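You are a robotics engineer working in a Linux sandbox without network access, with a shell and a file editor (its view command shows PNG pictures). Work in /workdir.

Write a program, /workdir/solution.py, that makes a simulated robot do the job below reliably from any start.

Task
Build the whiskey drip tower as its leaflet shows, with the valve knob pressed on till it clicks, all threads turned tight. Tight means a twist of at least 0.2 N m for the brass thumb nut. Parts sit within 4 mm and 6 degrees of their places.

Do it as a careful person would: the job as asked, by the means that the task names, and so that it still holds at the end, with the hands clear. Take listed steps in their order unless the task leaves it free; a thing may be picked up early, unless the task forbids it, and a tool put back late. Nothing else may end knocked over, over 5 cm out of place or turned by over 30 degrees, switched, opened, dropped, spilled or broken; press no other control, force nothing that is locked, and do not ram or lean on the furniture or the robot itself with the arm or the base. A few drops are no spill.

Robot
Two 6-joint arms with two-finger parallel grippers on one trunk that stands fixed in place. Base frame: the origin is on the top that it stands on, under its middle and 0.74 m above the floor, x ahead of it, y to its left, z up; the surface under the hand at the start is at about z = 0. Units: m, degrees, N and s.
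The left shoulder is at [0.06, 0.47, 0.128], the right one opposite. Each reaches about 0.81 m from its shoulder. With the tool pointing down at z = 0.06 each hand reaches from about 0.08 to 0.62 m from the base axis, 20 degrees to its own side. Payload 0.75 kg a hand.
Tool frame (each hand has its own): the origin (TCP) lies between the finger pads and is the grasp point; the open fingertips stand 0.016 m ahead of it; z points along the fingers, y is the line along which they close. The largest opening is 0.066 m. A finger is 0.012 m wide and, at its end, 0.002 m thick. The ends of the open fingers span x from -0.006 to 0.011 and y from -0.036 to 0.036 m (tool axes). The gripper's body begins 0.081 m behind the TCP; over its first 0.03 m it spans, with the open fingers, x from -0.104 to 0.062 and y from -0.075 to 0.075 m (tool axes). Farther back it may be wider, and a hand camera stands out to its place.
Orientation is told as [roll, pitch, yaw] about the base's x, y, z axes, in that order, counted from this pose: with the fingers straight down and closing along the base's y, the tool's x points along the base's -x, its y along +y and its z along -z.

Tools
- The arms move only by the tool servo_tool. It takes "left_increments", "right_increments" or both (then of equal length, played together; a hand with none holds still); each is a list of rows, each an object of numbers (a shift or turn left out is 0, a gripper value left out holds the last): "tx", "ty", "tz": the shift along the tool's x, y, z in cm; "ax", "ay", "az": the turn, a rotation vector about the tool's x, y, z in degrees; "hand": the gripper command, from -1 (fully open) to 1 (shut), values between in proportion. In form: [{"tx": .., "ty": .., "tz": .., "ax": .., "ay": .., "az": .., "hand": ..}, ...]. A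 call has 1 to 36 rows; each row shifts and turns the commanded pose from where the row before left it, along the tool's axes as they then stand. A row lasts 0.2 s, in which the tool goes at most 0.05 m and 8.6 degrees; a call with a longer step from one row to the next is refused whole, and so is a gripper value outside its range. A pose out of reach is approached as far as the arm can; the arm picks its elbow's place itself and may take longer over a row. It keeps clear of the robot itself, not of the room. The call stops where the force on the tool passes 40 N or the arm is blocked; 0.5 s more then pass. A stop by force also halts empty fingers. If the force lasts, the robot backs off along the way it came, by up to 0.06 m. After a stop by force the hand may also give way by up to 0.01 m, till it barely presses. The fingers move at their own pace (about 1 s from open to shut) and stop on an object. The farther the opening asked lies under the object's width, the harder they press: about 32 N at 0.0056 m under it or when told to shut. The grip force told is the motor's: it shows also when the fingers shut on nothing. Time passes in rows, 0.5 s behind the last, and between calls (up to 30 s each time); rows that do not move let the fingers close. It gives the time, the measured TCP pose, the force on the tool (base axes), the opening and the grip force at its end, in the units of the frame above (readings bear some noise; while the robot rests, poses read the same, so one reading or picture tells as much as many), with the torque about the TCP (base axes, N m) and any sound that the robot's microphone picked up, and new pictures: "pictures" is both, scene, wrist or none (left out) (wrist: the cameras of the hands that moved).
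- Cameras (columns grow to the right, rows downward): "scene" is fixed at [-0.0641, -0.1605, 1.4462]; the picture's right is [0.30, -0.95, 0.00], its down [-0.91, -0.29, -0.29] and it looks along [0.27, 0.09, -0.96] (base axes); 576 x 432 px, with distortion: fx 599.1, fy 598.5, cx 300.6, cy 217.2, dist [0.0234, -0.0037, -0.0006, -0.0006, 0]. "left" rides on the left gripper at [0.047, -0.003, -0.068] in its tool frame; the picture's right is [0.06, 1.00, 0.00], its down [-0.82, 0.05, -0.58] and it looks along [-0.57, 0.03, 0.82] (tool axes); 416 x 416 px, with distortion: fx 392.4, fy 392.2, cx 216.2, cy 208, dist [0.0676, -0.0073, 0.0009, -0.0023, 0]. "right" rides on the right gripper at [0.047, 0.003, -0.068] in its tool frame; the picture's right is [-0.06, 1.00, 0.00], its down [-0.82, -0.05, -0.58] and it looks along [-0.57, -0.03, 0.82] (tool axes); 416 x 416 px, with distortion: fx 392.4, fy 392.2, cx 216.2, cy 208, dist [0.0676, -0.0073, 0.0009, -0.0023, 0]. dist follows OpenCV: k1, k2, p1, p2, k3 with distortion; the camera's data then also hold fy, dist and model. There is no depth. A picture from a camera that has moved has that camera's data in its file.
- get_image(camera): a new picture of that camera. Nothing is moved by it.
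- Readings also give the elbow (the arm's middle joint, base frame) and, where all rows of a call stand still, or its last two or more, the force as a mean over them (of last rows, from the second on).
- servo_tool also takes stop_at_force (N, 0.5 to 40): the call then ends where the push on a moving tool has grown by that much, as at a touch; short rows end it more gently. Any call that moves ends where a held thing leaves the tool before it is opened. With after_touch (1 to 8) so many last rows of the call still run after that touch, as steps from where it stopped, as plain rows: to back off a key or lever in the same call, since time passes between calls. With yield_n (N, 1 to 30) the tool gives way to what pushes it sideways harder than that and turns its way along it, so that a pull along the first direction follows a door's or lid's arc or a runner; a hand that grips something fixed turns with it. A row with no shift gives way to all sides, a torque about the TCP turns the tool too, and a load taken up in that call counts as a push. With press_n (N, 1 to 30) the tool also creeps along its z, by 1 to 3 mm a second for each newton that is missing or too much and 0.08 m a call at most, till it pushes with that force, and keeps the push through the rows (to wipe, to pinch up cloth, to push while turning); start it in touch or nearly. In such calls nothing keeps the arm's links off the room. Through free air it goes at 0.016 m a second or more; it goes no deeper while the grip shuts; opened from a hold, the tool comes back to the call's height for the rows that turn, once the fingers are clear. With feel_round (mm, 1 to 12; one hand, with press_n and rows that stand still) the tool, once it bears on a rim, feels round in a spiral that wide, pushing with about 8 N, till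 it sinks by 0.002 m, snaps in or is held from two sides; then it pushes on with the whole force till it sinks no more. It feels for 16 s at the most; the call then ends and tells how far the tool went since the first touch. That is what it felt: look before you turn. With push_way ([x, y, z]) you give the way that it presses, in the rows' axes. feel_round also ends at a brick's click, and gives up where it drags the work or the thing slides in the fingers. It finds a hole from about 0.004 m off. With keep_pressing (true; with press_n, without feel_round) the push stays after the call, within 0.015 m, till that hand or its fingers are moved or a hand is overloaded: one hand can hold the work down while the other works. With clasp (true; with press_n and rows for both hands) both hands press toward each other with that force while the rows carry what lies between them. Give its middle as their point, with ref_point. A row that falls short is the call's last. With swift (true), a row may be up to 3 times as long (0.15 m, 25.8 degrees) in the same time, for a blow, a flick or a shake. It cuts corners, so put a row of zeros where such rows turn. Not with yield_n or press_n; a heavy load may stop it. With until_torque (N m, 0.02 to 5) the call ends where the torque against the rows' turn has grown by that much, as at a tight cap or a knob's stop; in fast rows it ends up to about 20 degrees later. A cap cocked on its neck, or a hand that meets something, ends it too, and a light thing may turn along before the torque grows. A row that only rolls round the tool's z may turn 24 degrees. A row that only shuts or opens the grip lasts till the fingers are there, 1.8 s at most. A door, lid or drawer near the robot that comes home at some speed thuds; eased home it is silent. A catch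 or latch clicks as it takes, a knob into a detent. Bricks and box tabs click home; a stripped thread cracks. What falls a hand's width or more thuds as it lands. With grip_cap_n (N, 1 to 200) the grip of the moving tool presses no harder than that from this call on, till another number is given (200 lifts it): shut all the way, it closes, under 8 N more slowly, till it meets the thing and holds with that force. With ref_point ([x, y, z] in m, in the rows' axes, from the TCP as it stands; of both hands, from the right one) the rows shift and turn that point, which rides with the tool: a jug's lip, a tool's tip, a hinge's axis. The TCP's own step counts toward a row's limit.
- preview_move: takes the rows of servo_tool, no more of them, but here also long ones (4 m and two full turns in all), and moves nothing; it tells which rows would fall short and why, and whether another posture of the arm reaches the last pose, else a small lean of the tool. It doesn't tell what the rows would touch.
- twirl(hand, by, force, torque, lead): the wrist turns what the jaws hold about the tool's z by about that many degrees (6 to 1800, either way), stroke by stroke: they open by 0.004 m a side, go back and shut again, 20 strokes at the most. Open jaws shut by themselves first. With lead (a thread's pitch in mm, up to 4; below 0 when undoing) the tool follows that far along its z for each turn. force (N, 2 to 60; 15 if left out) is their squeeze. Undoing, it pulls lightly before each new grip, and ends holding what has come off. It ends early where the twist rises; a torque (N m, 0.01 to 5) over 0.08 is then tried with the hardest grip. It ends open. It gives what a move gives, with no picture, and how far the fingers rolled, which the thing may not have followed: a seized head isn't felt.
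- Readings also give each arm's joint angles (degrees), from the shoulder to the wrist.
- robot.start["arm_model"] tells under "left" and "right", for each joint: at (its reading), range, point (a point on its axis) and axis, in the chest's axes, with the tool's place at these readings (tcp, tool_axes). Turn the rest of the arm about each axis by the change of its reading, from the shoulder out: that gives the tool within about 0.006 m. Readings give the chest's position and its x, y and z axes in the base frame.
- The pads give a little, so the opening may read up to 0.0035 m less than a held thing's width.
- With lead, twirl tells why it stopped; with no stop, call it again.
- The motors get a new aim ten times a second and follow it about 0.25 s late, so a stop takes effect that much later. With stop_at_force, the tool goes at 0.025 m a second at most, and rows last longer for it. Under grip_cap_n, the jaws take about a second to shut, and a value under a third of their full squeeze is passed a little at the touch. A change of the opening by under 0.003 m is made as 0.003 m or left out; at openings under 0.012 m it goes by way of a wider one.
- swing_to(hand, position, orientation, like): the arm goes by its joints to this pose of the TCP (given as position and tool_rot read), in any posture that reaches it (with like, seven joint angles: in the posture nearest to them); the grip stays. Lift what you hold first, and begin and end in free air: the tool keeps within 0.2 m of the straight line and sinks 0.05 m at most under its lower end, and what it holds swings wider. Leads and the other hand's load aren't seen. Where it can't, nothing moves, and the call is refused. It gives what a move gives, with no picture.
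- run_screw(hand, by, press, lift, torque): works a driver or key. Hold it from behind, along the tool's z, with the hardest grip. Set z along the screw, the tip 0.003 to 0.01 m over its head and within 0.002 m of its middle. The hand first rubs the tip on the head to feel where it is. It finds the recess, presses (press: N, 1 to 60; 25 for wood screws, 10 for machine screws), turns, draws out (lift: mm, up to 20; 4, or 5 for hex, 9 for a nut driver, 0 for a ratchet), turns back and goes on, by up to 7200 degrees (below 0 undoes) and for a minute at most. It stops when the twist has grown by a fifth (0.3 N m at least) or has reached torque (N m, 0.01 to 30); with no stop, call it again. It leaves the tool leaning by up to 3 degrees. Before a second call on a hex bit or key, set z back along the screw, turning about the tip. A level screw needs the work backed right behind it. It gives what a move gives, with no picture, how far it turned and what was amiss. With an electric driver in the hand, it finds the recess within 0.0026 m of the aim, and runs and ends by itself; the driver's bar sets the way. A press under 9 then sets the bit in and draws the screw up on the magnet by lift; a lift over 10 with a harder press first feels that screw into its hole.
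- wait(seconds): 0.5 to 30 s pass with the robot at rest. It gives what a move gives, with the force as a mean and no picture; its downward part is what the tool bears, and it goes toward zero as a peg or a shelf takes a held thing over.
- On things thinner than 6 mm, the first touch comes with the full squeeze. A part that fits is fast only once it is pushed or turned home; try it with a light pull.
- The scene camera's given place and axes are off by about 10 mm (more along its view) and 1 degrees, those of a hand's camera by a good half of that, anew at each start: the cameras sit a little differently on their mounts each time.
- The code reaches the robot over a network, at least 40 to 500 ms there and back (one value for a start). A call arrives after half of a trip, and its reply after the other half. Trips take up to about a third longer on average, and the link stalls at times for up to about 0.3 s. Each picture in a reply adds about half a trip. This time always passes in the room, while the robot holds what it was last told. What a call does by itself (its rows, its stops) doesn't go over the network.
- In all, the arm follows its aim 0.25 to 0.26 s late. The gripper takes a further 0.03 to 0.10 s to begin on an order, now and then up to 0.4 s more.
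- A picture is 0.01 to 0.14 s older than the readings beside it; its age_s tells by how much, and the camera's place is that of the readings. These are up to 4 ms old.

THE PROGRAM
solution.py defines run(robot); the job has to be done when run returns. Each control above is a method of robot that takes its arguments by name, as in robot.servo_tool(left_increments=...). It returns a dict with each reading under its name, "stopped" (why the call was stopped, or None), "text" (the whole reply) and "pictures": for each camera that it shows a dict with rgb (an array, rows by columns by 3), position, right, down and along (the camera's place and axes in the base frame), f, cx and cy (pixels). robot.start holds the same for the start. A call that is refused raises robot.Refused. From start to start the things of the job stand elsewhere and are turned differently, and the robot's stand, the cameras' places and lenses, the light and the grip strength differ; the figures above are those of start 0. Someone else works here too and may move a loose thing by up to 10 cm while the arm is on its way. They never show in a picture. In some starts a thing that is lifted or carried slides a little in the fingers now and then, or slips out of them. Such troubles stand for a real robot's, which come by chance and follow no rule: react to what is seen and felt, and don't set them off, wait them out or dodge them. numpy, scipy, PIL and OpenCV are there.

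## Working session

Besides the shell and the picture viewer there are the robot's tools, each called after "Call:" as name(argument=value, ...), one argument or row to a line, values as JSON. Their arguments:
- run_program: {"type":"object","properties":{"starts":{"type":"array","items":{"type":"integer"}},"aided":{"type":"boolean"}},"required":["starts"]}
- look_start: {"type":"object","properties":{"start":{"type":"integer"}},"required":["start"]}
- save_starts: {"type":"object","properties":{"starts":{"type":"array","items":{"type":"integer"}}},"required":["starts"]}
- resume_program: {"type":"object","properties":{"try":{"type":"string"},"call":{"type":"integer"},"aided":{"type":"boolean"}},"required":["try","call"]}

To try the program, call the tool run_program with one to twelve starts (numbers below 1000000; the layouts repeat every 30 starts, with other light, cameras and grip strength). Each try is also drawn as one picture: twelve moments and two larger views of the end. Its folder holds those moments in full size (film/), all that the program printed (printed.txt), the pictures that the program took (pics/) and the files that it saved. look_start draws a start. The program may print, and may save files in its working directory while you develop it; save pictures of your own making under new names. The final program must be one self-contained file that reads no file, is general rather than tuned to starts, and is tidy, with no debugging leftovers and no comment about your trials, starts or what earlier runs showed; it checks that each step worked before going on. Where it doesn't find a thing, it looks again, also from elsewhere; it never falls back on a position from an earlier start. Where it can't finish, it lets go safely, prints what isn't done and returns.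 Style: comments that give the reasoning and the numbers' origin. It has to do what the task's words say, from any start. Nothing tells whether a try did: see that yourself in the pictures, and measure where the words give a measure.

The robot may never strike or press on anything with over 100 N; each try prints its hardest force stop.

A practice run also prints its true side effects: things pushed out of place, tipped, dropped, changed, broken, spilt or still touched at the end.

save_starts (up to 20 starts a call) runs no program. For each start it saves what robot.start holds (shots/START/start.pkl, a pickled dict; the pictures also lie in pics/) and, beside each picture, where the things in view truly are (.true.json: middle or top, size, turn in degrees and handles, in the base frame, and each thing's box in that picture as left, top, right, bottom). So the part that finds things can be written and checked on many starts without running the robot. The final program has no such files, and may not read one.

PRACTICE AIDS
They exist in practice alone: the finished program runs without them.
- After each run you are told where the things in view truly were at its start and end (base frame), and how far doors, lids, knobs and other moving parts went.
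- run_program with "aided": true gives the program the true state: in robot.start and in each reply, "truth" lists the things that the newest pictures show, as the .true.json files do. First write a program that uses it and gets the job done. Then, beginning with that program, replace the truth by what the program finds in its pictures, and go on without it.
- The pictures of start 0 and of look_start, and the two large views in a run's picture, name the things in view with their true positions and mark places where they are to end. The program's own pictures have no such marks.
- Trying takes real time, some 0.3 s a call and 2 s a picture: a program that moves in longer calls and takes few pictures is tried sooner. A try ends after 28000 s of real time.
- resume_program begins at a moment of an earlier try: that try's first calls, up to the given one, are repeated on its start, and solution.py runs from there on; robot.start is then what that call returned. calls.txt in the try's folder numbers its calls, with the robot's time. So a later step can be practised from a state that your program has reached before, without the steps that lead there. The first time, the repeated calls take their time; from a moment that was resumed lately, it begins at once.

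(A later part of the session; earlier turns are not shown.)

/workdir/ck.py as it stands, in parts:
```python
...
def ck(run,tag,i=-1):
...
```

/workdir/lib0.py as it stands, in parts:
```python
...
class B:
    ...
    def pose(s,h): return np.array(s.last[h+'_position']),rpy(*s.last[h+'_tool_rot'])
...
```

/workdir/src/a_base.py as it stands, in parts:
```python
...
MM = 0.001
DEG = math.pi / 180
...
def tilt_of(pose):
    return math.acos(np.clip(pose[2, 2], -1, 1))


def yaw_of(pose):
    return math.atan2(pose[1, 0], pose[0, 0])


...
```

Call:
run_program(
  starts=[114,115,116,117,118,119,123,124,134,135,136,142],
)

```text
start 114: the program ran to its end; ended at 3145 s after 1648 calls; force stops 0; side effects: none; picture: runs/046_start114/film.png
truly, at the start (base frame, m): tower foot middle [0.375, 0.01, 0.125], turned -90.0 degrees; catch flask middle [0.276, -0.16, 0.042], turned 88.0 degrees; short copper spacer middle [0.275, 0.175, 0.052], turned -90.0 degrees; long black spacer middle [0.325, 0.2, 0.062], turned -90.0 degrees; short copper spacer middle [0.275, 0.225, 0.052], turned -90.0 degrees; long black spacer middle [0.325, 0.25, 0.062], turned -90.0 degrees; short copper spacer middle [0.275, 0.275, 0.052], turned -90.0 degrees; long black spacer middle [0.325, 0.3, 0.062], turned -90.0 degrees; walnut tower deck middle [0.458, 0.366, 0.024], turned -90.0 degrees; walnut tower deck middle [0.458, 0.214, 0.024], turned -90.0 degrees; clear spice jar middle [0.404, -0.346, 0.043], turned 121.0 degrees; stem filter middle [0.509, -0.032, 0.039], turned 94.0 degrees; spice basket middle [0.173, 0.059, 0.028], turned 123.0 degrees; drip spreader middle [0.283, -0.407, 0.016], turned 138.0 degrees; amber whiskey tank middle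 [0.154, -0.226, 0.041], turned 19.0 degrees; valve rod middle [0.49, -0.27, 0.057], turned -90.0 degrees
truly, at the end (base frame, m): tower foot middle [0.379, 0.013, 0.125], turned -88.0 degrees; short copper spacer middle [0.333, 0.066, 0.062], turned -120.0 degrees; long black spacer middle [0.333, 0.067, 0.168], turned -109.0 degrees; short copper spacer middle [0.336, -0.043, 0.062], turned -152.0 degrees; long black spacer middle [0.336, -0.043, 0.168], turned -141.0 degrees; walnut tower deck middle [0.382, 0.012, 0.11], turned -88.0 degrees; walnut tower deck middle [0.382, 0.014, 0.226], turned -88.0 degrees; clear spice jar middle [0.373, 0.013, 0.127], turned -154.0 degrees; amber whiskey tank middle [0.373, 0.014, 0.249], turned -93.0 degrees; valve rod middle [0.373, 0.014, 0.268], turned -82.0 degrees; tank lid middle [0.373, 0.013, 0.292], turned -60.0 degrees; brass thumb nut middle [0.429, 0.014, 0.237], turned 130.0 degrees; brass thumb nut middle [0.336, -0.043, 0.237], turned -126.0 degrees; brass thumb nut middle [0.333, 0.067, 0.237], turned -142.0 degrees; valve knob middle [0.372, 0.014, 0.313], turned -167.0 degrees; tower frame board middle [0.39, 0.29, 0.017], turned -90.0 degrees

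start 115: the program ran to its end; ended at 3342 s after 1714 calls; force stops 0; side effects: none; picture: runs/046_start115/film.png
truly, at the start (base frame, m): tower foot middle [0.399, 0.0, 0.125], turned -91.0 degrees; catch flask middle [0.316, -0.288, 0.042], turned 174.0 degrees; short copper spacer middle [0.275, 0.175, 0.052], turned -90.0 degrees; long black spacer middle [0.325, 0.2, 0.062], turned -90.0 degrees; short copper spacer middle [0.275, 0.225, 0.052], turned -90.0 degrees; long black spacer middle [0.325, 0.25, 0.062], turned -90.0 degrees; short copper spacer middle [0.275, 0.275, 0.052], turned -90.0 degrees; long black spacer middle [0.325, 0.3, 0.062], turned -90.0 degrees; walnut tower deck middle [0.458, 0.366, 0.024], turned -90.0 degrees; walnut tower deck middle [0.458, 0.214, 0.024], turned -90.0 degrees; clear spice jar middle [0.221, 0.046, 0.035], turned 54.0 degrees; stem filter middle [0.684, -0.296, 0.039], turned 20.0 degrees; spice basket middle [0.369, -0.413, 0.036], turned -86.0 degrees; drip spreader middle [0.143, -0.171, 0.008], turned -27.0 degrees; amber whiskey tank middle [0.492, -0.206, 0.049], turned 14.0 degrees; valve rod middle [0.49, -0.27, 0.057], turned -90.0 degrees
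truly, at the end (base frame, m): tower foot middle [0.405, -0.005, 0.125], turned -96.0 degrees; short copper spacer middle [0.366, 0.054, 0.062], turned -139.0 degrees; long black spacer middle [0.366, 0.055, 0.168], turned -126.0 degrees; short copper spacer middle [0.355, -0.056, 0.062], turned -138.0 degrees; long black spacer middle [0.355, -0.055, 0.168], turned -156.0 degrees; walnut tower deck middle [0.407, -0.005, 0.11], turned -96.0 degrees; walnut tower deck middle [0.407, -0.005, 0.226], turned -96.0 degrees; clear spice jar middle [0.399, -0.003, 0.127], turned 27.0 degrees; amber whiskey tank middle [0.4, -0.005, 0.249], turned 76.0 degrees; valve rod middle [0.4, -0.005, 0.268], turned -93.0 degrees; tank lid middle [0.399, -0.004, 0.292], turned -179.0 degrees; brass thumb nut middle [0.355, -0.055, 0.237], turned 23.0 degrees; brass thumb nut middle [0.366, 0.054, 0.237], turned -69.0 degrees; brass thumb nut middle [0.455, -0.01, 0.237], turned -125.0 degrees; valve knob middle [0.487, -0.108, 0.011], turned -164.0 degrees; tower frame board middle [0.39, 0.29, 0.017], turned -90.0 degrees

start 116: the program ran to its end; ended at 3527 s after 1548 calls; force stops 0; side effects: none; picture: runs/046_start116/film.png
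truly, at the start (base frame, m): tower foot middle [0.355, 0.018, 0.125], turned -102.0 degrees; catch flask middle [0.217, -0.243, 0.038], turned -141.0 degrees; short copper spacer middle [0.275, 0.175, 0.052], turned -90.0 degrees; long black spacer middle [0.325, 0.2, 0.062], turned -90.0 degrees; short copper spacer middle [0.275, 0.225, 0.052], turned -90.0 degrees; long black spacer middle [0.325, 0.25, 0.062], turned -90.0 degrees; short copper spacer middle [0.275, 0.275, 0.052], turned -90.0 degrees; long black spacer middle [0.325, 0.3, 0.062], turned -90.0 degrees; walnut tower deck middle [0.458, 0.366, 0.024], turned -90.0 degrees; walnut tower deck middle [0.458, 0.214, 0.024], turned -90.0 degrees; clear spice jar middle [0.173, 0.037, 0.035], turned -10.0 degrees; stem filter middle [0.347, -0.237, 0.047], turned 74.0 degrees; spice basket middle [0.499, -0.038, 0.028], turned -19.0 degrees; drip spreader middle [0.19, -0.391, 0.008], turned 177.0 degrees; amber whiskey tank middle [0.16, -0.054, 0.041], turned 155.0 degrees; valve rod middle [0.49, -0.27, 0.057], turned -90.0 degrees
truly, at the end (base frame, m): tower foot middle [0.355, 0.018, 0.125], turned -102.0 degrees; short copper spacer middle [0.322, 0.081, 0.062], turned -131.0 degrees; long black spacer middle [0.322, 0.081, 0.168], turned -110.0 degrees; short copper spacer middle [0.3, -0.027, 0.062], turned -140.0 degrees; long black spacer middle [0.3, -0.026, 0.168], turned -149.0 degrees; walnut tower deck middle [0.358, 0.019, 0.11], turned -102.0 degrees; walnut tower deck middle [0.358, 0.019, 0.226], turned -101.0 degrees; amber whiskey tank middle [0.349, 0.02, 0.249], turned 105.0 degrees; valve rod middle [0.349, 0.019, 0.268], turned -37.0 degrees; tank lid middle [0.348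, 0.019, 0.292], turned -49.0 degrees; brass thumb nut middle [0.322, 0.081, 0.237], turned 137.0 degrees; brass thumb nut middle [0.3, -0.026, 0.237], turned 141.0 degrees; brass thumb nut middle [0.404, 0.008, 0.237], turned 72.0 degrees; valve knob middle [0.348, 0.018, 0.313], turned -50.0 degrees; tower frame board middle [0.39, 0.29, 0.017], turned -90.0 degrees; tower glass board middle [0.39, -0.27, 0.016], turned -90.0 degrees

start 117: the program ran to its end; ended at 3170 s after 1412 calls; force stops 0; side effects: none; picture: runs/046_start117/film.png
truly, at the start (base frame, m): tower foot middle [0.416, 0.022, 0.125], turned -91.0 degrees; catch flask middle [0.246, -0.175, 0.042], turned -26.0 degrees; short copper spacer middle [0.275, 0.175, 0.052], turned -90.0 degrees; long black spacer middle [0.325, 0.2, 0.062], turned -90.0 degrees; short copper spacer middle [0.275, 0.225, 0.052], turned -90.0 degrees; long black spacer middle [0.325, 0.25, 0.062], turned -90.0 degrees; short copper spacer middle [0.275, 0.275, 0.052], turned -90.0 degrees; long black spacer middle [0.325, 0.3, 0.062], turned -90.0 degrees; walnut tower deck middle [0.458, 0.366, 0.024], turned -90.0 degrees; walnut tower deck middle [0.458, 0.214, 0.024], turned -90.0 degrees; clear spice jar middle [0.185, -0.279, 0.035], turned 43.0 degrees; stem filter middle [0.648, -0.292, 0.039], turned 27.0 degrees; spice basket middle [0.254, 0.087, 0.028], turned -133.0 degrees; drip spreader middle [0.198, -0.438, 0.008], turned -155.0 degrees; amber whiskey tank middle [0.447, -0.191, 0.049], turned 27.0 degrees; valve rod middle [0.49, -0.27, 0.057], turned -90.0 degrees
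truly, at the end (base frame, m): tower foot middle [0.419, 0.024, 0.125], turned -95.0 degrees; catch flask middle [0.415, 0.024, 0.052], turned -26.0 degrees; short copper spacer middle [0.469, 0.02, 0.062], turned 164.0 degrees; long black spacer middle [0.468, 0.021, 0.168], turned 172.0 degrees; short copper spacer middle [0.379, 0.083, 0.062], turned -125.0 degrees; long black spacer middle [0.378, 0.084, 0.168], turned -108.0 degrees; short copper spacer middle [0.37, -0.027, 0.062], turned -157.0 degrees; long black spacer middle [0.369, -0.026, 0.168], turned -163.0 degrees; walnut tower deck middle [0.421, 0.025, 0.11], turned -95.0 degrees; walnut tower deck middle [0.421, 0.025, 0.226], turned -95.0 degrees; clear spice jar middle [0.415, 0.026, 0.127], turned 112.0 degrees; stem filter middle [0.415, 0.025, 0.157], turned 70.0 degrees; spice basket middle [0.415, 0.026, 0.15], turned -144.0 degrees; drip spreader middle [0.414, 0.025, 0.186], turned 141.0 degrees; amber whiskey tank middle [0.447, -0.191, 0.049], turned 27.0 degrees; valve rod middle [0.49, -0.27, 0.057], turned -90.0 degrees

start 118: the program ran to its end; ended at 2929 s after 1390 calls; force stops 0; side effects: none; picture: runs/046_start118/film.png
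truly, at the start (base frame, m): tower foot middle [0.317, 0.009, 0.129], turned 90.0 degrees; catch flask middle [0.326, -0.267, 0.042], turned -108.0 degrees; long black spacer middle [0.325, 0.2, 0.062], turned -90.0 degrees; short copper spacer middle [0.275, 0.225, 0.052], turned -90.0 degrees; long black spacer middle [0.325, 0.25, 0.062], turned -90.0 degrees; short copper spacer middle [0.275, 0.275, 0.052], turned -90.0 degrees; long black spacer middle [0.325, 0.3, 0.062], turned -90.0 degrees; walnut tower deck middle [0.457, 0.366, 0.024], turned -90.0 degrees; walnut tower deck middle [0.457, 0.214, 0.024], turned -90.0 degrees; clear spice jar middle [0.138, -0.132, 0.035], turned -4.0 degrees; stem filter middle [0.406, -0.401, 0.047], turned 85.0 degrees; spice basket middle [0.452, -0.191, 0.036], turned -100.0 degrees; amber whiskey tank middle [0.184, -0.304, 0.041], turned -161.0 degrees; valve rod middle [0.49, -0.27, 0.057], turned -90.0 degrees; tank lid middle [0.28, -0.459, 0.01], turned -25.0 degrees; brass thumb nut middle [0.134, 0.165, 0.008], turned -65.0 degrees
truly, at the end (base frame, m):

start 119: the program ran to its end; ended at 3366 s after 1612 calls; force stops 0; side effects: none; picture: runs/046_start119/film.png
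truly, at the start (base frame, m): tower foot middle [0.393, 0.006, 0.125], turned -81.0 degrees; catch flask middle [0.237, 0.044, 0.034], turned 140.0 degrees; short copper spacer middle [0.275, 0.175, 0.052], turned -90.0 degrees; long black spacer middle [0.325, 0.2, 0.062], turned -90.0 degrees; short copper spacer middle [0.275, 0.225, 0.052], turned -90.0 degrees; long black spacer middle [0.325, 0.25, 0.062], turned -90.0 degrees; short copper spacer middle [0.275, 0.275, 0.052], turned -90.0 degrees; long black spacer middle [0.325, 0.3, 0.062], turned -90.0 degrees; walnut tower deck middle [0.458, 0.366, 0.024], turned -90.0 degrees; walnut tower deck middle [0.458, 0.214, 0.024], turned -90.0 degrees; clear spice jar middle [0.527, -0.418, 0.043], turned -168.0 degrees; stem filter middle [0.443, -0.18, 0.047], turned 37.0 degrees; spice basket middle [0.175, -0.151, 0.028], turned -38.0 degrees; drip spreader middle [0.087, -0.322, 0.008], turned -118.0 degrees; amber whiskey tank middle [0.296, -0.362, 0.049], turned 24.0 degrees; valve rod middle [0.49, -0.27, 0.057], turned -90.0 degrees
truly, at the end (base frame, m): tower foot middle [0.394, 0.006, 0.125], turned -81.0 degrees; catch flask middle [0.39, 0.005, 0.052], turned 171.0 degrees; short copper spacer middle [0.341, 0.054, 0.062], turned -117.0 degrees; long black spacer middle [0.341, 0.054, 0.168], turned -117.0 degrees; short copper spacer middle [0.358, -0.055, 0.062], turned -141.0 degrees; long black spacer middle [0.358, -0.055, 0.168], turned -156.0 degrees; walnut tower deck middle [0.397, 0.006, 0.11], turned -81.0 degrees; walnut tower deck middle [0.396, 0.007, 0.226], turned -81.0 degrees; clear spice jar middle [0.39, 0.005, 0.127], turned -81.0 degrees; spice basket middle [0.39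, 0.006, 0.15], turned 39.0 degrees; amber whiskey tank middle [0.388, 0.006, 0.249], turned 123.0 degrees; valve rod middle [0.388, 0.005, 0.268], turned -91.0 degrees; tank lid middle [0.389, 0.005, 0.292], turned -150.0 degrees; brass thumb nut middle [0.358, -0.055, 0.237], turned -154.0 degrees; brass thumb nut middle [0.341, 0.054, 0.237], turned -178.0 degrees; brass thumb nut middle [0.443, 0.014, 0.237], turned 147.0 degrees

start 123: the program ran to its end; ended at 3257 s after 1643 calls; force stops 0; side effects: none; picture: runs/046_start123/film.png
truly, at the start (base frame, m): tower foot middle [0.375, 0.01, 0.125], turned -90.0 degrees; catch flask middle [0.092, -0.178, 0.034], turned 109.0 degrees; long black spacer middle [0.325, 0.2, 0.062], turned -90.0 degrees; short copper spacer middle [0.275, 0.225, 0.052], turned -90.0 degrees; long black spacer middle [0.325, 0.25, 0.062], turned -90.0 degrees; short copper spacer middle [0.275, 0.275, 0.052], turned -90.0 degrees; long black spacer middle [0.325, 0.3, 0.062], turned -90.0 degrees; walnut tower deck middle [0.458, 0.366, 0.024], turned -90.0 degrees; walnut tower deck middle [0.458, 0.214, 0.024], turned -90.0 degrees; clear spice jar middle [0.215, -0.029, 0.035], turned -83.0 degrees; stem filter middle [0.502, -0.042, 0.039], turned 116.0 degrees; spice basket middle [0.556, -0.341, 0.033], turned 72.0 degrees; drip spreader middle [0.39, -0.353, 0.016], turned -141.0 degrees; amber whiskey tank middle [0.402, -0.22, 0.052], turned -23.0 degrees; valve rod middle [0.49, -0.27, 0.057], turned -90.0 degrees; tank lid middle [0.423, -0.491, 0.01], turned -75.0 degrees
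truly, at the end (base frame, m): tower foot middle [0.379, 0.013, 0.125], turned -91.0 degrees; catch flask middle [0.374, 0.013, 0.052], turned 100.0 degrees; short copper spacer middle [0.429, 0.011, 0.062], turned 171.0 degrees; long black spacer middle [0.428, 0.012, 0.168], turned 164.0 degrees; short copper spacer middle [0.335, 0.068, 0.062], turned -117.0 degrees; long black spacer middle [0.335, 0.069, 0.168], turned -115.0 degrees; short copper spacer middle [0.332, -0.042, 0.062], turned -160.0 degrees; long black spacer middle [0.332, -0.041, 0.168], turned -161.0 degrees; walnut tower deck middle [0.381, 0.012, 0.11], turned -91.0 degrees; walnut tower deck middle [0.381, 0.013, 0.226], turned -91.0 degrees; clear spice jar middle [0.373, 0.01, 0.127], turned -69.0 degrees; spice basket middle [0.373, 0.01, 0.15], turned 106.0 degrees; drip spreader middle [0.372, 0.009, 0.186], turned -173.0 degrees; amber whiskey tank middle [0.373, 0.013, 0.249], turned 43.0 degrees; valve rod middle [0.373, 0.013, 0.268], turned -92.0 degrees; tank lid middle [0.373, 0.012, 0.292], turned 29.0 degrees

start 124: the program ran to its end; ended at 2670 s after 1342 calls; force stops 0; side effects: none; picture: runs/046_start124/film.png
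truly, at the start (base frame, m): tower foot middle [0.349, 0.004, 0.125], turned -80.0 degrees; catch flask middle [0.305, -0.213, 0.042], turned -25.0 degrees; short copper spacer middle [0.248, 0.208, 0.052], turned -86.0 degrees; long black spacer middle [0.296, 0.236, 0.062], turned -86.0 degrees; short copper spacer middle [0.244, 0.257, 0.052], turned -86.0 degrees; long black spacer middle [0.292, 0.286, 0.062], turned -86.0 degrees; short copper spacer middle [0.241, 0.307, 0.052], turned -86.0 degrees; long black spacer middle [0.289, 0.336, 0.062], turned -86.0 degrees; walnut tower deck middle [0.416, 0.411, 0.024], turned -86.0 degrees; walnut tower deck middle [0.427, 0.259, 0.024], turned -86.0 degrees; clear spice jar middle [0.39, -0.17, 0.045], turned -90.0 degrees; stem filter middle [0.394, -0.331, 0.047], turned 135.0 degrees; spice basket middle [0.568, -0.295, 0.032], turned -145.0 degrees; drip spreader middle [0.152, -0.063, 0.008], turned 133.0 degrees; amber whiskey tank middle [0.079, -0.185, 0.041], turned -169.0 degrees; valve rod middle [0.49, -0.27, 0.057], turned -90.0 degrees
truly, at the end (base frame, m): tower foot middle [0.351, 0.005, 0.125], turned -79.0 degrees; catch flask middle [0.346, 0.005, 0.052], turned 8.0 degrees; short copper spacer middle [0.4, 0.015, 0.062], turned 163.0 degrees; long black spacer middle [0.4, 0.015, 0.168], turned 160.0 degrees; short copper spacer middle [0.296, 0.052, 0.062], turned -118.0 degrees; long black spacer middle [0.297, 0.051, 0.168], turned -121.0 degrees; short copper spacer middle [0.317, -0.057, 0.062], turned -153.0 degrees; long black spacer middle [0.317, -0.056, 0.168], turned -158.0 degrees; walnut tower deck middle [0.354, 0.007, 0.226], turned -79.0 degrees; walnut tower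 deck middle [0.353, 0.006, 0.11], turned -80.0 degrees; clear spice jar middle [0.347, 0.006, 0.127], turned -58.0 degrees; stem filter middle [0.348, 0.006, 0.157], turned -169.0 degrees; spice basket middle [0.348, 0.006, 0.15], turned -111.0 degrees; drip spreader middle [0.347, 0.005, 0.186], turned 111.0 degrees; amber whiskey tank middle [0.079, -0.185, 0.041], turned -169.0 degrees; valve rod middle [0.49, -0.27, 0.057], turned -90.0 degrees

start 134: the program ran to its end; ended at 3413 s after 1637 calls; force stops 0; side effects: none; picture: runs/046_start134/film.png
truly, at the start (base frame, m): tower foot middle [0.385, 0.014, 0.125], turned -22.0 degrees; catch flask middle [0.272, -0.146, 0.042], turned 178.0 degrees; short copper spacer middle [0.275, 0.175, 0.052], turned -90.0 degrees; long black spacer middle [0.325, 0.2, 0.062], turned -90.0 degrees; short copper spacer middle [0.275, 0.225, 0.052], turned -90.0 degrees; long black spacer middle [0.325, 0.25, 0.062], turned -90.0 degrees; long black spacer middle [0.325, 0.3, 0.062], turned -90.0 degrees; walnut tower deck middle [0.458, 0.366, 0.024], turned -90.0 degrees; walnut tower deck middle [0.458, 0.214, 0.024], turned -90.0 degrees; clear spice jar middle [0.415, -0.474, 0.035], turned -90.0 degrees; stem filter middle [0.121, -0.255, 0.039], turned -168.0 degrees; spice basket middle [0.392, -0.332, 0.036], turned -12.0 degrees; drip spreader middle [0.531, -0.432, 0.014], turned 38.0 degrees; amber whiskey tank middle [0.147, -0.02, 0.041], turned -38.0 degrees; valve rod middle [0.49, -0.27, 0.057], turned -90.0 degrees; tank lid middle [0.585, -0.294, 0.01], turned -1.0 degrees
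truly, at the end (base frame, m): tower foot middle [0.387, 0.013, 0.125], turned -24.0 degrees; catch flask middle [0.384, 0.008, 0.052], turned -99.0 degrees; short copper spacer middle [0.407, 0.058, 0.062], turned -128.0 degrees; long black spacer middle [0.407, 0.059, 0.168], turned -121.0 degrees; short copper spacer middle [0.319, -0.006, 0.062], turned -128.0 degrees; long black spacer middle [0.318, -0.006, 0.168], turned -125.0 degrees; short copper spacer middle [0.418, -0.051, 0.062], turned -127.0 degrees; long black spacer middle [0.418, -0.05, 0.168], turned 149.0 degrees; walnut tower deck middle [0.388, 0.015, 0.11], turned -24.0 degrees; walnut tower deck middle [0.387, 0.016, 0.226], turned -24.0 degrees; clear spice jar middle [0.386, 0.006, 0.127], turned -36.0 degrees; stem filter middle [0.386, 0.007, 0.157], turned -66.0 degrees; spice basket middle [0.386, 0.007, 0.15], turned 58.0 degrees; drip spreader middle [0.386, 0.006, 0.186], turned 168.0 degrees; amber whiskey tank middle [0.384, 0.009, 0.249], turned 13.0 degrees; valve rod middle [0.384, 0.009, 0.268], turned -99.0 degrees

start 135: the program ran to its end; ended at 3737 s after 1679 calls; force stops 0; side effects: none; picture: runs/046_start135/film.png
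truly, at the start (base frame, m): tower foot middle [0.383, 0.002, 0.125], turned 180.0 degrees; catch flask middle [0.301, -0.246, 0.042], turned -65.0 degrees; short copper spacer middle [0.275, 0.175, 0.052], turned -90.0 degrees; long black spacer middle [0.325, 0.2, 0.062], turned -90.0 degrees; short copper spacer middle [0.275, 0.225, 0.052], turned -90.0 degrees; long black spacer middle [0.325, 0.25, 0.062], turned -90.0 degrees; long black spacer middle [0.325, 0.3, 0.062], turned -90.0 degrees; walnut tower deck middle [0.458, 0.366, 0.024], turned -90.0 degrees; walnut tower deck middle [0.458, 0.214, 0.024], turned -90.0 degrees; clear spice jar middle [0.652, -0.341, 0.035], turned 167.0 degrees; stem filter middle [0.556, -0.248, 0.044], turned -124.0 degrees; spice basket middle [0.204, -0.293, 0.028], turned -48.0 degrees; drip spreader middle [0.529, -0.468, 0.008], turned 88.0 degrees; amber whiskey tank middle [0.226, 0.048, 0.041], turned -122.0 degrees; valve rod middle [0.49, -0.27, 0.057], turned -90.0 degrees; tank lid middle [0.348, -0.334, 0.018], turned 65.0 degrees
truly, at the end (base frame, m): tower foot middle [0.392, -0.001, 0.125], turned 175.0 degrees; catch flask middle [0.391, 0.003, 0.052], turned -21.0 degrees; short copper spacer middle [0.388, -0.051, 0.062], turned -134.0 degrees; long black spacer middle [0.388, -0.052, 0.168], turned -151.0 degrees; short copper spacer middle [0.45, 0.039, 0.062], turned 160.0 degrees; long black spacer middle [0.45, 0.039, 0.168], turned 149.0 degrees; short copper spacer middle [0.341, 0.048, 0.062], turned -156.0 degrees; long black spacer middle [0.341, 0.048, 0.168], turned -133.0 degrees; walnut tower deck middle [0.391, -0.003, 0.11], turned 175.0 degrees; walnut tower deck middle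 [0.392, -0.004, 0.226], turned 175.0 degrees; clear spice jar middle [0.39, 0.005, 0.127], turned -125.0 degrees; spice basket middle [0.391, 0.005, 0.15], turned 82.0 degrees; drip spreader middle [0.39, 0.005, 0.186], turned 149.0 degrees; amber whiskey tank middle [0.392, 0.003, 0.249], turned -144.0 degrees; valve rod middle [0.392, 0.003, 0.268], turned -43.0 degrees; tank lid middle [0.391, 0.002, 0.292], turned 2.0 degrees

start 136: the program ran to its end; ended at 3370 s after 1748 calls; force stops 0; side effects: none; picture: runs/046_start136/film.png
truly, at the start (base frame, m): tower foot middle [0.395, -0.007, 0.125], turned -96.0 degrees; catch flask middle [0.258, -0.225, 0.042], turned -50.0 degrees; short copper spacer middle [0.275, 0.175, 0.052], turned -90.0 degrees; long black spacer middle [0.325, 0.2, 0.062], turned -90.0 degrees; short copper spacer middle [0.275, 0.225, 0.052], turned -90.0 degrees; long black spacer middle [0.325, 0.25, 0.062], turned -90.0 degrees; short copper spacer middle [0.275, 0.275, 0.052], turned -90.0 degrees; walnut tower deck middle [0.458, 0.366, 0.024], turned -90.0 degrees; walnut tower deck middle [0.458, 0.214, 0.024], turned -90.0 degrees; clear spice jar middle [0.151, -0.075, 0.035], turned -15.0 degrees; stem filter middle [0.48, -0.38, 0.047], turned -116.0 degrees; spice basket middle [0.37, -0.497, 0.028], turned -79.0 degrees; drip spreader middle [0.225, -0.456, 0.008], turned 167.0 degrees; amber whiskey tank middle [0.45, -0.2, 0.049], turned 176.0 degrees; valve rod middle [0.49, -0.27, 0.057], turned -90.0 degrees; tank lid middle [0.304, -0.315, 0.018], turned -155.0 degrees
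truly, at the end (base frame, m): tower foot middle [0.388, -0.013, 0.125], turned -103.0 degrees; short copper spacer middle [0.357, 0.051, 0.062], turned -122.0 degrees; long black spacer middle [0.357, 0.051, 0.168], turned -125.0 degrees; short copper spacer middle [0.333, -0.056, 0.062], turned -173.0 degrees; long black spacer middle [0.333, -0.057, 0.168], turned -172.0 degrees; walnut tower deck middle [0.391, -0.013, 0.11], turned -103.0 degrees; walnut tower deck middle [0.391, -0.013, 0.226], turned -103.0 degrees; clear spice jar middle [0.385, -0.01, 0.127], turned -81.0 degrees; amber whiskey tank middle [0.384, -0.012, 0.249], turned -137.0 degrees; valve rod middle [0.383, -0.013, 0.268], turned -80.0 degrees; tank lid middle [0.383, -0.013, 0.292], turned 143.0 degrees; brass thumb nut middle [0.437, -0.024, 0.237], turned 55.0 degrees; brass thumb nut middle [0.357, 0.051, 0.237], turned 153.0 degrees; brass thumb nut middle [0.332, -0.056, 0.237], turned 7.0 degrees; valve knob middle [0.383, -0.014, 0.313], turned -38.0 degrees; tower frame board middle [0.39, 0.29, 0.017], turned -90.0 degrees

start 142: the program ran to its end; ended at 3137 s after 1627 calls; force stops 0; side effects: none; picture: runs/046_start142/film.png
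truly, at the start (base frame, m): tower foot middle [0.244, -0.003, 0.125], turned 1.0 degrees; catch flask middle [0.207, -0.159, 0.042], turned 147.0 degrees; short copper spacer middle [0.225, 0.175, 0.052], turned -90.0 degrees; long black spacer middle [0.275, 0.2, 0.062], turned -90.0 degrees; short copper spacer middle [0.225, 0.225, 0.052], turned -90.0 degrees; long black spacer middle [0.275, 0.25, 0.062], turned -90.0 degrees; short copper spacer middle [0.225, 0.275, 0.052], turned -90.0 degrees; walnut tower deck middle [0.408, 0.366, 0.024], turned -90.0 degrees; walnut tower deck middle [0.408, 0.214, 0.024], turned -90.0 degrees; clear spice jar middle [0.309, -0.411, 0.043], turned -101.0 degrees; stem filter middle [0.504, -0.281, 0.044], turned 81.0 degrees; spice basket middle [0.387, -0.147, 0.036], turned -72.0 degrees; drip spreader middle [0.173, -0.382, 0.013], turned -96.0 degrees; amber whiskey tank middle [0.594, -0.328, 0.041], turned 111.0 degrees; valve rod middle [0.44, -0.27, 0.057], turned -90.0 degrees; tank lid middle [0.038, -0.209, 0.01], turned 100.0 degrees
truly, at the end (base frame, m): tower foot middle [0.246, -0.005, 0.125], turned 1.0 degrees; catch flask middle [0.246, -0.009, 0.052], turned -111.0 degrees; short copper spacer middle [0.245, 0.045, 0.062], turned -113.0 degrees; long black spacer middle [0.245, 0.045, 0.168], turned -112.0 degrees; short copper spacer middle [0.191, -0.051, 0.062], turned -154.0 degrees; long black spacer middle [0.191, -0.051, 0.168], turned -160.0 degrees; short copper spacer middle [0.301, -0.049, 0.062], turned 132.0 degrees; walnut tower deck middle [0.245, -0.002, 0.11], turned 1.0 degrees; walnut tower deck middle [0.245, -0.003, 0.226], turned 1.0 degrees; clear spice jar middle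 [0.246, -0.009, 0.127], turned -24.0 degrees; stem filter middle [0.244, -0.009, 0.157], turned 111.0 degrees; spice basket middle [0.245, -0.009, 0.15], turned -25.0 degrees; drip spreader middle [0.243, -0.009, 0.186], turned 168.0 degrees; amber whiskey tank middle [0.245, -0.01, 0.249], turned -179.0 degrees; valve rod middle [0.244, -0.01, 0.268], turned -44.0 degrees; tank lid middle [0.244, -0.01, 0.292], turned 109.0 degrees
```

```bash
cd /workdir; for d in runs/046_*; do echo "$(basename $d) $(grep -E '^(LEFT|GIVE|END|Traceback)' $d/log.txt | tr '\n' ' ') troubles $(grep -c TROUBLE $d/log.txt) $(grep '== keep' $d/log.txt | tail -1 | cut -d' ' -f5-)"; awk '/^STEP/{s=$2} /TROUBLE/{print "    " s, $0}' $d/log.txt | cut -c1-130| uniq -c; done; ls runs/046_start114
```

```text
046_start114 LEFT [] END t=3145 real 4505  troubles 0 cpu 118 real 4500 ['325', '310']
046_start115 GIVE UP no grasp suits the black valve knob LEFT [19] END t=3322 real 5121  troubles 8 cpu 273 real 5112 ['322', '307']
      8     19   TROUBLE no grasp suits the black valve knob
046_start116 LEFT [] END t=3527 real 4986  troubles 0 cpu 119 real 4983 ['325', '309']
046_start117 GIVE UP no grasp suits the brass thumb nut LEFT [15, 16, 17, 18, 19] END t=3154 real 4708  troubles 9 cpu 216 real 4701 ['333', '309']
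      1     11   TROUBLE the long black spacer does not go on
      8     15   TROUBLE no grasp suits the brass thumb nut
046_start118 GIVE UP no grasp suits the brass thumb nut LEFT [15, 16, 17, 18, 19] END t=2913 real 3886  troubles 12 cpu 255 real 3879 ['320', '271']
      1     0   TROUBLE no free way for the right arm
      1     7   TROUBLE the spice basket is not on its seat
      1     12   TROUBLE the left arm was stopped: stopped in row 4 (left hand): the held thing left the tool; the commanded pose is now t
      1     13   TROUBLE the left arm was stopped: stopped in row 5 (left hand): the held thing left the tool; the commanded pose is now t
      8     15   TROUBLE no grasp suits the brass thumb nut
046_start119 LEFT [] END t=3366 real 4943  troubles 1 cpu 125 real 4939 ['325', '308']
      1     15   TROUBLE the grasp chosen does not suit the brass thumb nut as it lies
046_start123 LEFT [] END t=3257 real 4790  troubles 0 cpu 139 real 4787 ['323', '309']
046_start124 GIVE UP no grasp suits the brass thumb nut LEFT [15, 16, 17, 18, 19] END t=2657 real 3671  troubles 9 cpu 246 real 3665 ['325', '311']
      1     12   TROUBLE the left arm was stopped: stopped in row 7 (left hand): the held thing left the tool; the commanded pose is now t
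      8     15   TROUBLE no grasp suits the brass thumb nut
046_start134 LEFT [] END t=3412 real 4873  troubles 1 cpu 134 real 4869 ['326', '311']
      1     9   TROUBLE the left arm was stopped: stopped in row 4 (left hand): the held thing left the tool; the commanded pose is now th
046_start135 LEFT [] END t=3737 real 5129  troubles 0 cpu 118 real 5125 ['325', '310']
046_start136 LEFT [] END t=3370 real 4831  troubles 1 cpu 125 real 4828 ['326', '309']
      1     15   TROUBLE the left arm was stopped: stopped in row 5 (left hand): the held thing left the tool; the commanded pose is now t
046_start142 LEFT [] END t=3137 real 4379  troubles 1 cpu 117 real 4376 ['329', '310']
      1     0   TROUBLE the right arm was stopped: stopped in row 4 (right hand): the held thing left the tool; the commanded pose is now 
calls.txt
ck_done0_311.1.pkl
ck_done10_1312.7.pkl
ck_done11_1407.3.pkl
ck_done12_1492.6.pkl
ck_done13_2021.6.pkl
ck_done14_2428.3.pkl
ck_done15_2817.8.pkl
ck_done16_2898.0.pkl
ck_done17_2962.5.pkl
ck_done18_3045.0.pkl
ck_done19_3135.7.pkl
ck_done1_419.1.pkl
ck_done2_529.6.pkl
ck_done3_641.8.pkl
ck_done4_742.3.pkl
ck_done5_844.1.pkl
ck_done6_931.9.pkl
ck_done7_1038.0.pkl
ck_done8_1119.0.pkl
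ck_done9_1216.6.pkl
ck_done_213.1.pkl
dbg
film
film.png
later.pkl
log.txt
pics
printed.txt
solution.py
track.pkl
views.pkls
```

View /workdir/runs/046_start117/film.png

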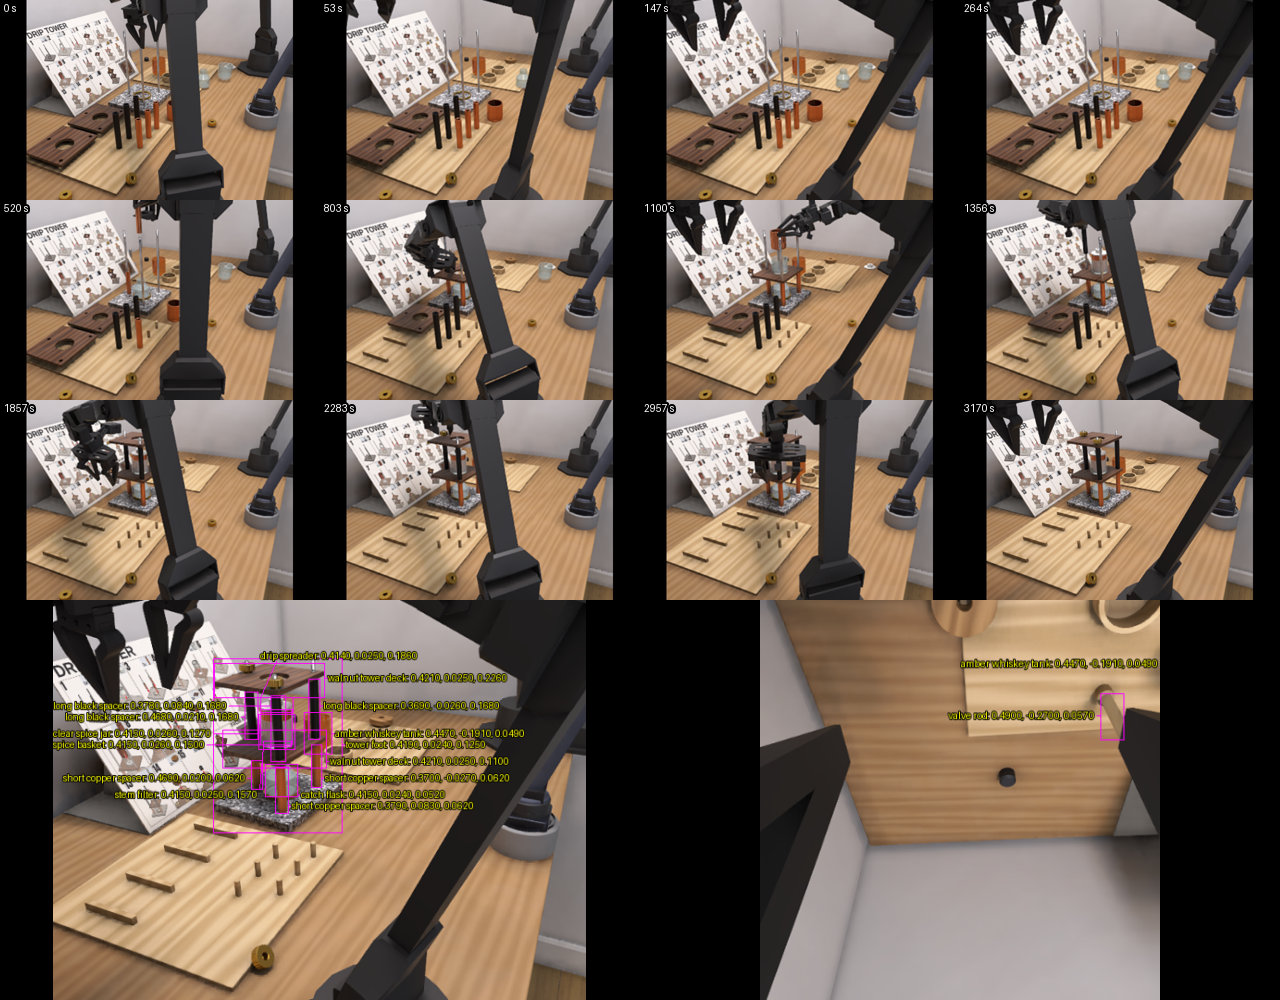

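```bash
cd /workdir && cat ck.py; cat > t40.py <<'EOF'
from ck import *
for r in ('046_start115','046_start117','046_start118','046_start124'):
    b,_=ck(r,'trouble',-1)
    print(r,'foot',b.foot.pose[:3,3]/MM,round(yaw_of(b.foot.pose)/DEG))
    for p in b.room.parts:
        if not p.fitted: print('   ',p.shape.name,(p.pose[:3,3]/MM).round(),round(tilt_of(p.pose)/DEG),round(yaw_of(p.pose)/DEG),p.astray)
EOF
python3 t40.py
```

```text
from off import *
import __main__
class FakeLink:
    reading={}
def ck(run,tag,i=-1):
    f=sorted(glob.glob('/workdir/runs/%s/ck_%s_*'%(run,tag)),key=lambda f:float(f.split('_')[-1][:-4]))[i]
    class U(pickle.Unpickler):
        def persistent_load(self,k): return FakeLink() if k=='LINK' else STEPS[k] if isinstance(k,int) else SHAPES[k]
        def find_class(self,m,n): return getattr(sys.modules['off'],n) if m.startswith('<') else super().find_class(m,n)
    Arm.joints=property(lambda s:s.aim);Arm.width=property(lambda s:s.opening)
    b,x=U(open(f,'rb')).load()
    for k,v in dict(failed=[],shaken=False,plan=None,weighed=set()).items(): b.__dict__.setdefault(k,v)
    return b,x
046_start115 foot [403.12  -4.65  -0.08] -96
    black valve knob [ 494. -114.    9.] 87 119 False
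    valve rod's holder [ 494. -270.    6.] 0 0 False
    tray [ 393. -270.   -0.] 0 0 False
    ring stand [ 393. -270.    8.] 0 0 False
    ring stand [ 393. -170.    8.] 0 0 False
    tray [393. 291.  -0.] 0 -90 False
046_start117 foot [420.36  19.98  -0.13] -95
    tank lid [ 389. -419.    8.] 0 0 False
    black valve knob [ 611. -378.    1.] 7 0 False
    valve rod's holder [ 494. -275.    7.] 0 0 False
    valve rod [ 494. -275.   10.] 0 0 False
    amber whiskey tank [ 451. -195.    8.] 0 0 False
    brass thumb nut [238. 393.   8.] 94 121 False
    tray [ 394. -274.   -0.] 0 0 False
    ring stand [ 394. -274.    8.] 0 0 False
    ring stand [ 394. -174.    8.] 0 0 False
    tray [398. 287.  -0.] 0 -91 False
046_start118 foot [321.78  16.67  -0.09] 90
    black valve knob [ 345. -128.    8.] 0 180 False
    tank lid [ 280. -456.   -1.] 0 0 False
    amber whiskey tank [ 184. -302.   -0.] 0 0 False
    valve rod's holder [ 489. -266.    7.] 0 0 False
    valve rod [ 489. -266.   10.] 0 0 False
    tray [ 389. -267.   -0.] 0 0 False
    ring stand [ 389. -267.    8.] 0 0 False
    ring stand [ 388. -167.    8.] 0 0 False
    tray [386. 294.  -0.] 0 -90 False
    brass thumb nut [279.  33.  28.] 67 0 False
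046_start124 foot [340.14   5.3   -0.06] -79
    black valve knob [ 207. -364.    1.] 0 0 False
    tank lid [ 355. -496.    0.] 5 0 False
    amber whiskey tank [  74. -184.   -0.] 0 0 False
    valve rod's holder [ 486. -269.    7.] 0 0 False
    valve rod [ 486. -269.   10.] 0 0 False
    tray [ 386. -269.   -0.] 0 0 False
    ring stand [ 386. -269.    8.] 0 0 False
    ring stand [ 386. -169.    8.] 0 0 False
    tray [348. 332.  -0.] 0 -86 False
    brass thumb nut [383. 456.  12.] 97 94 False
```

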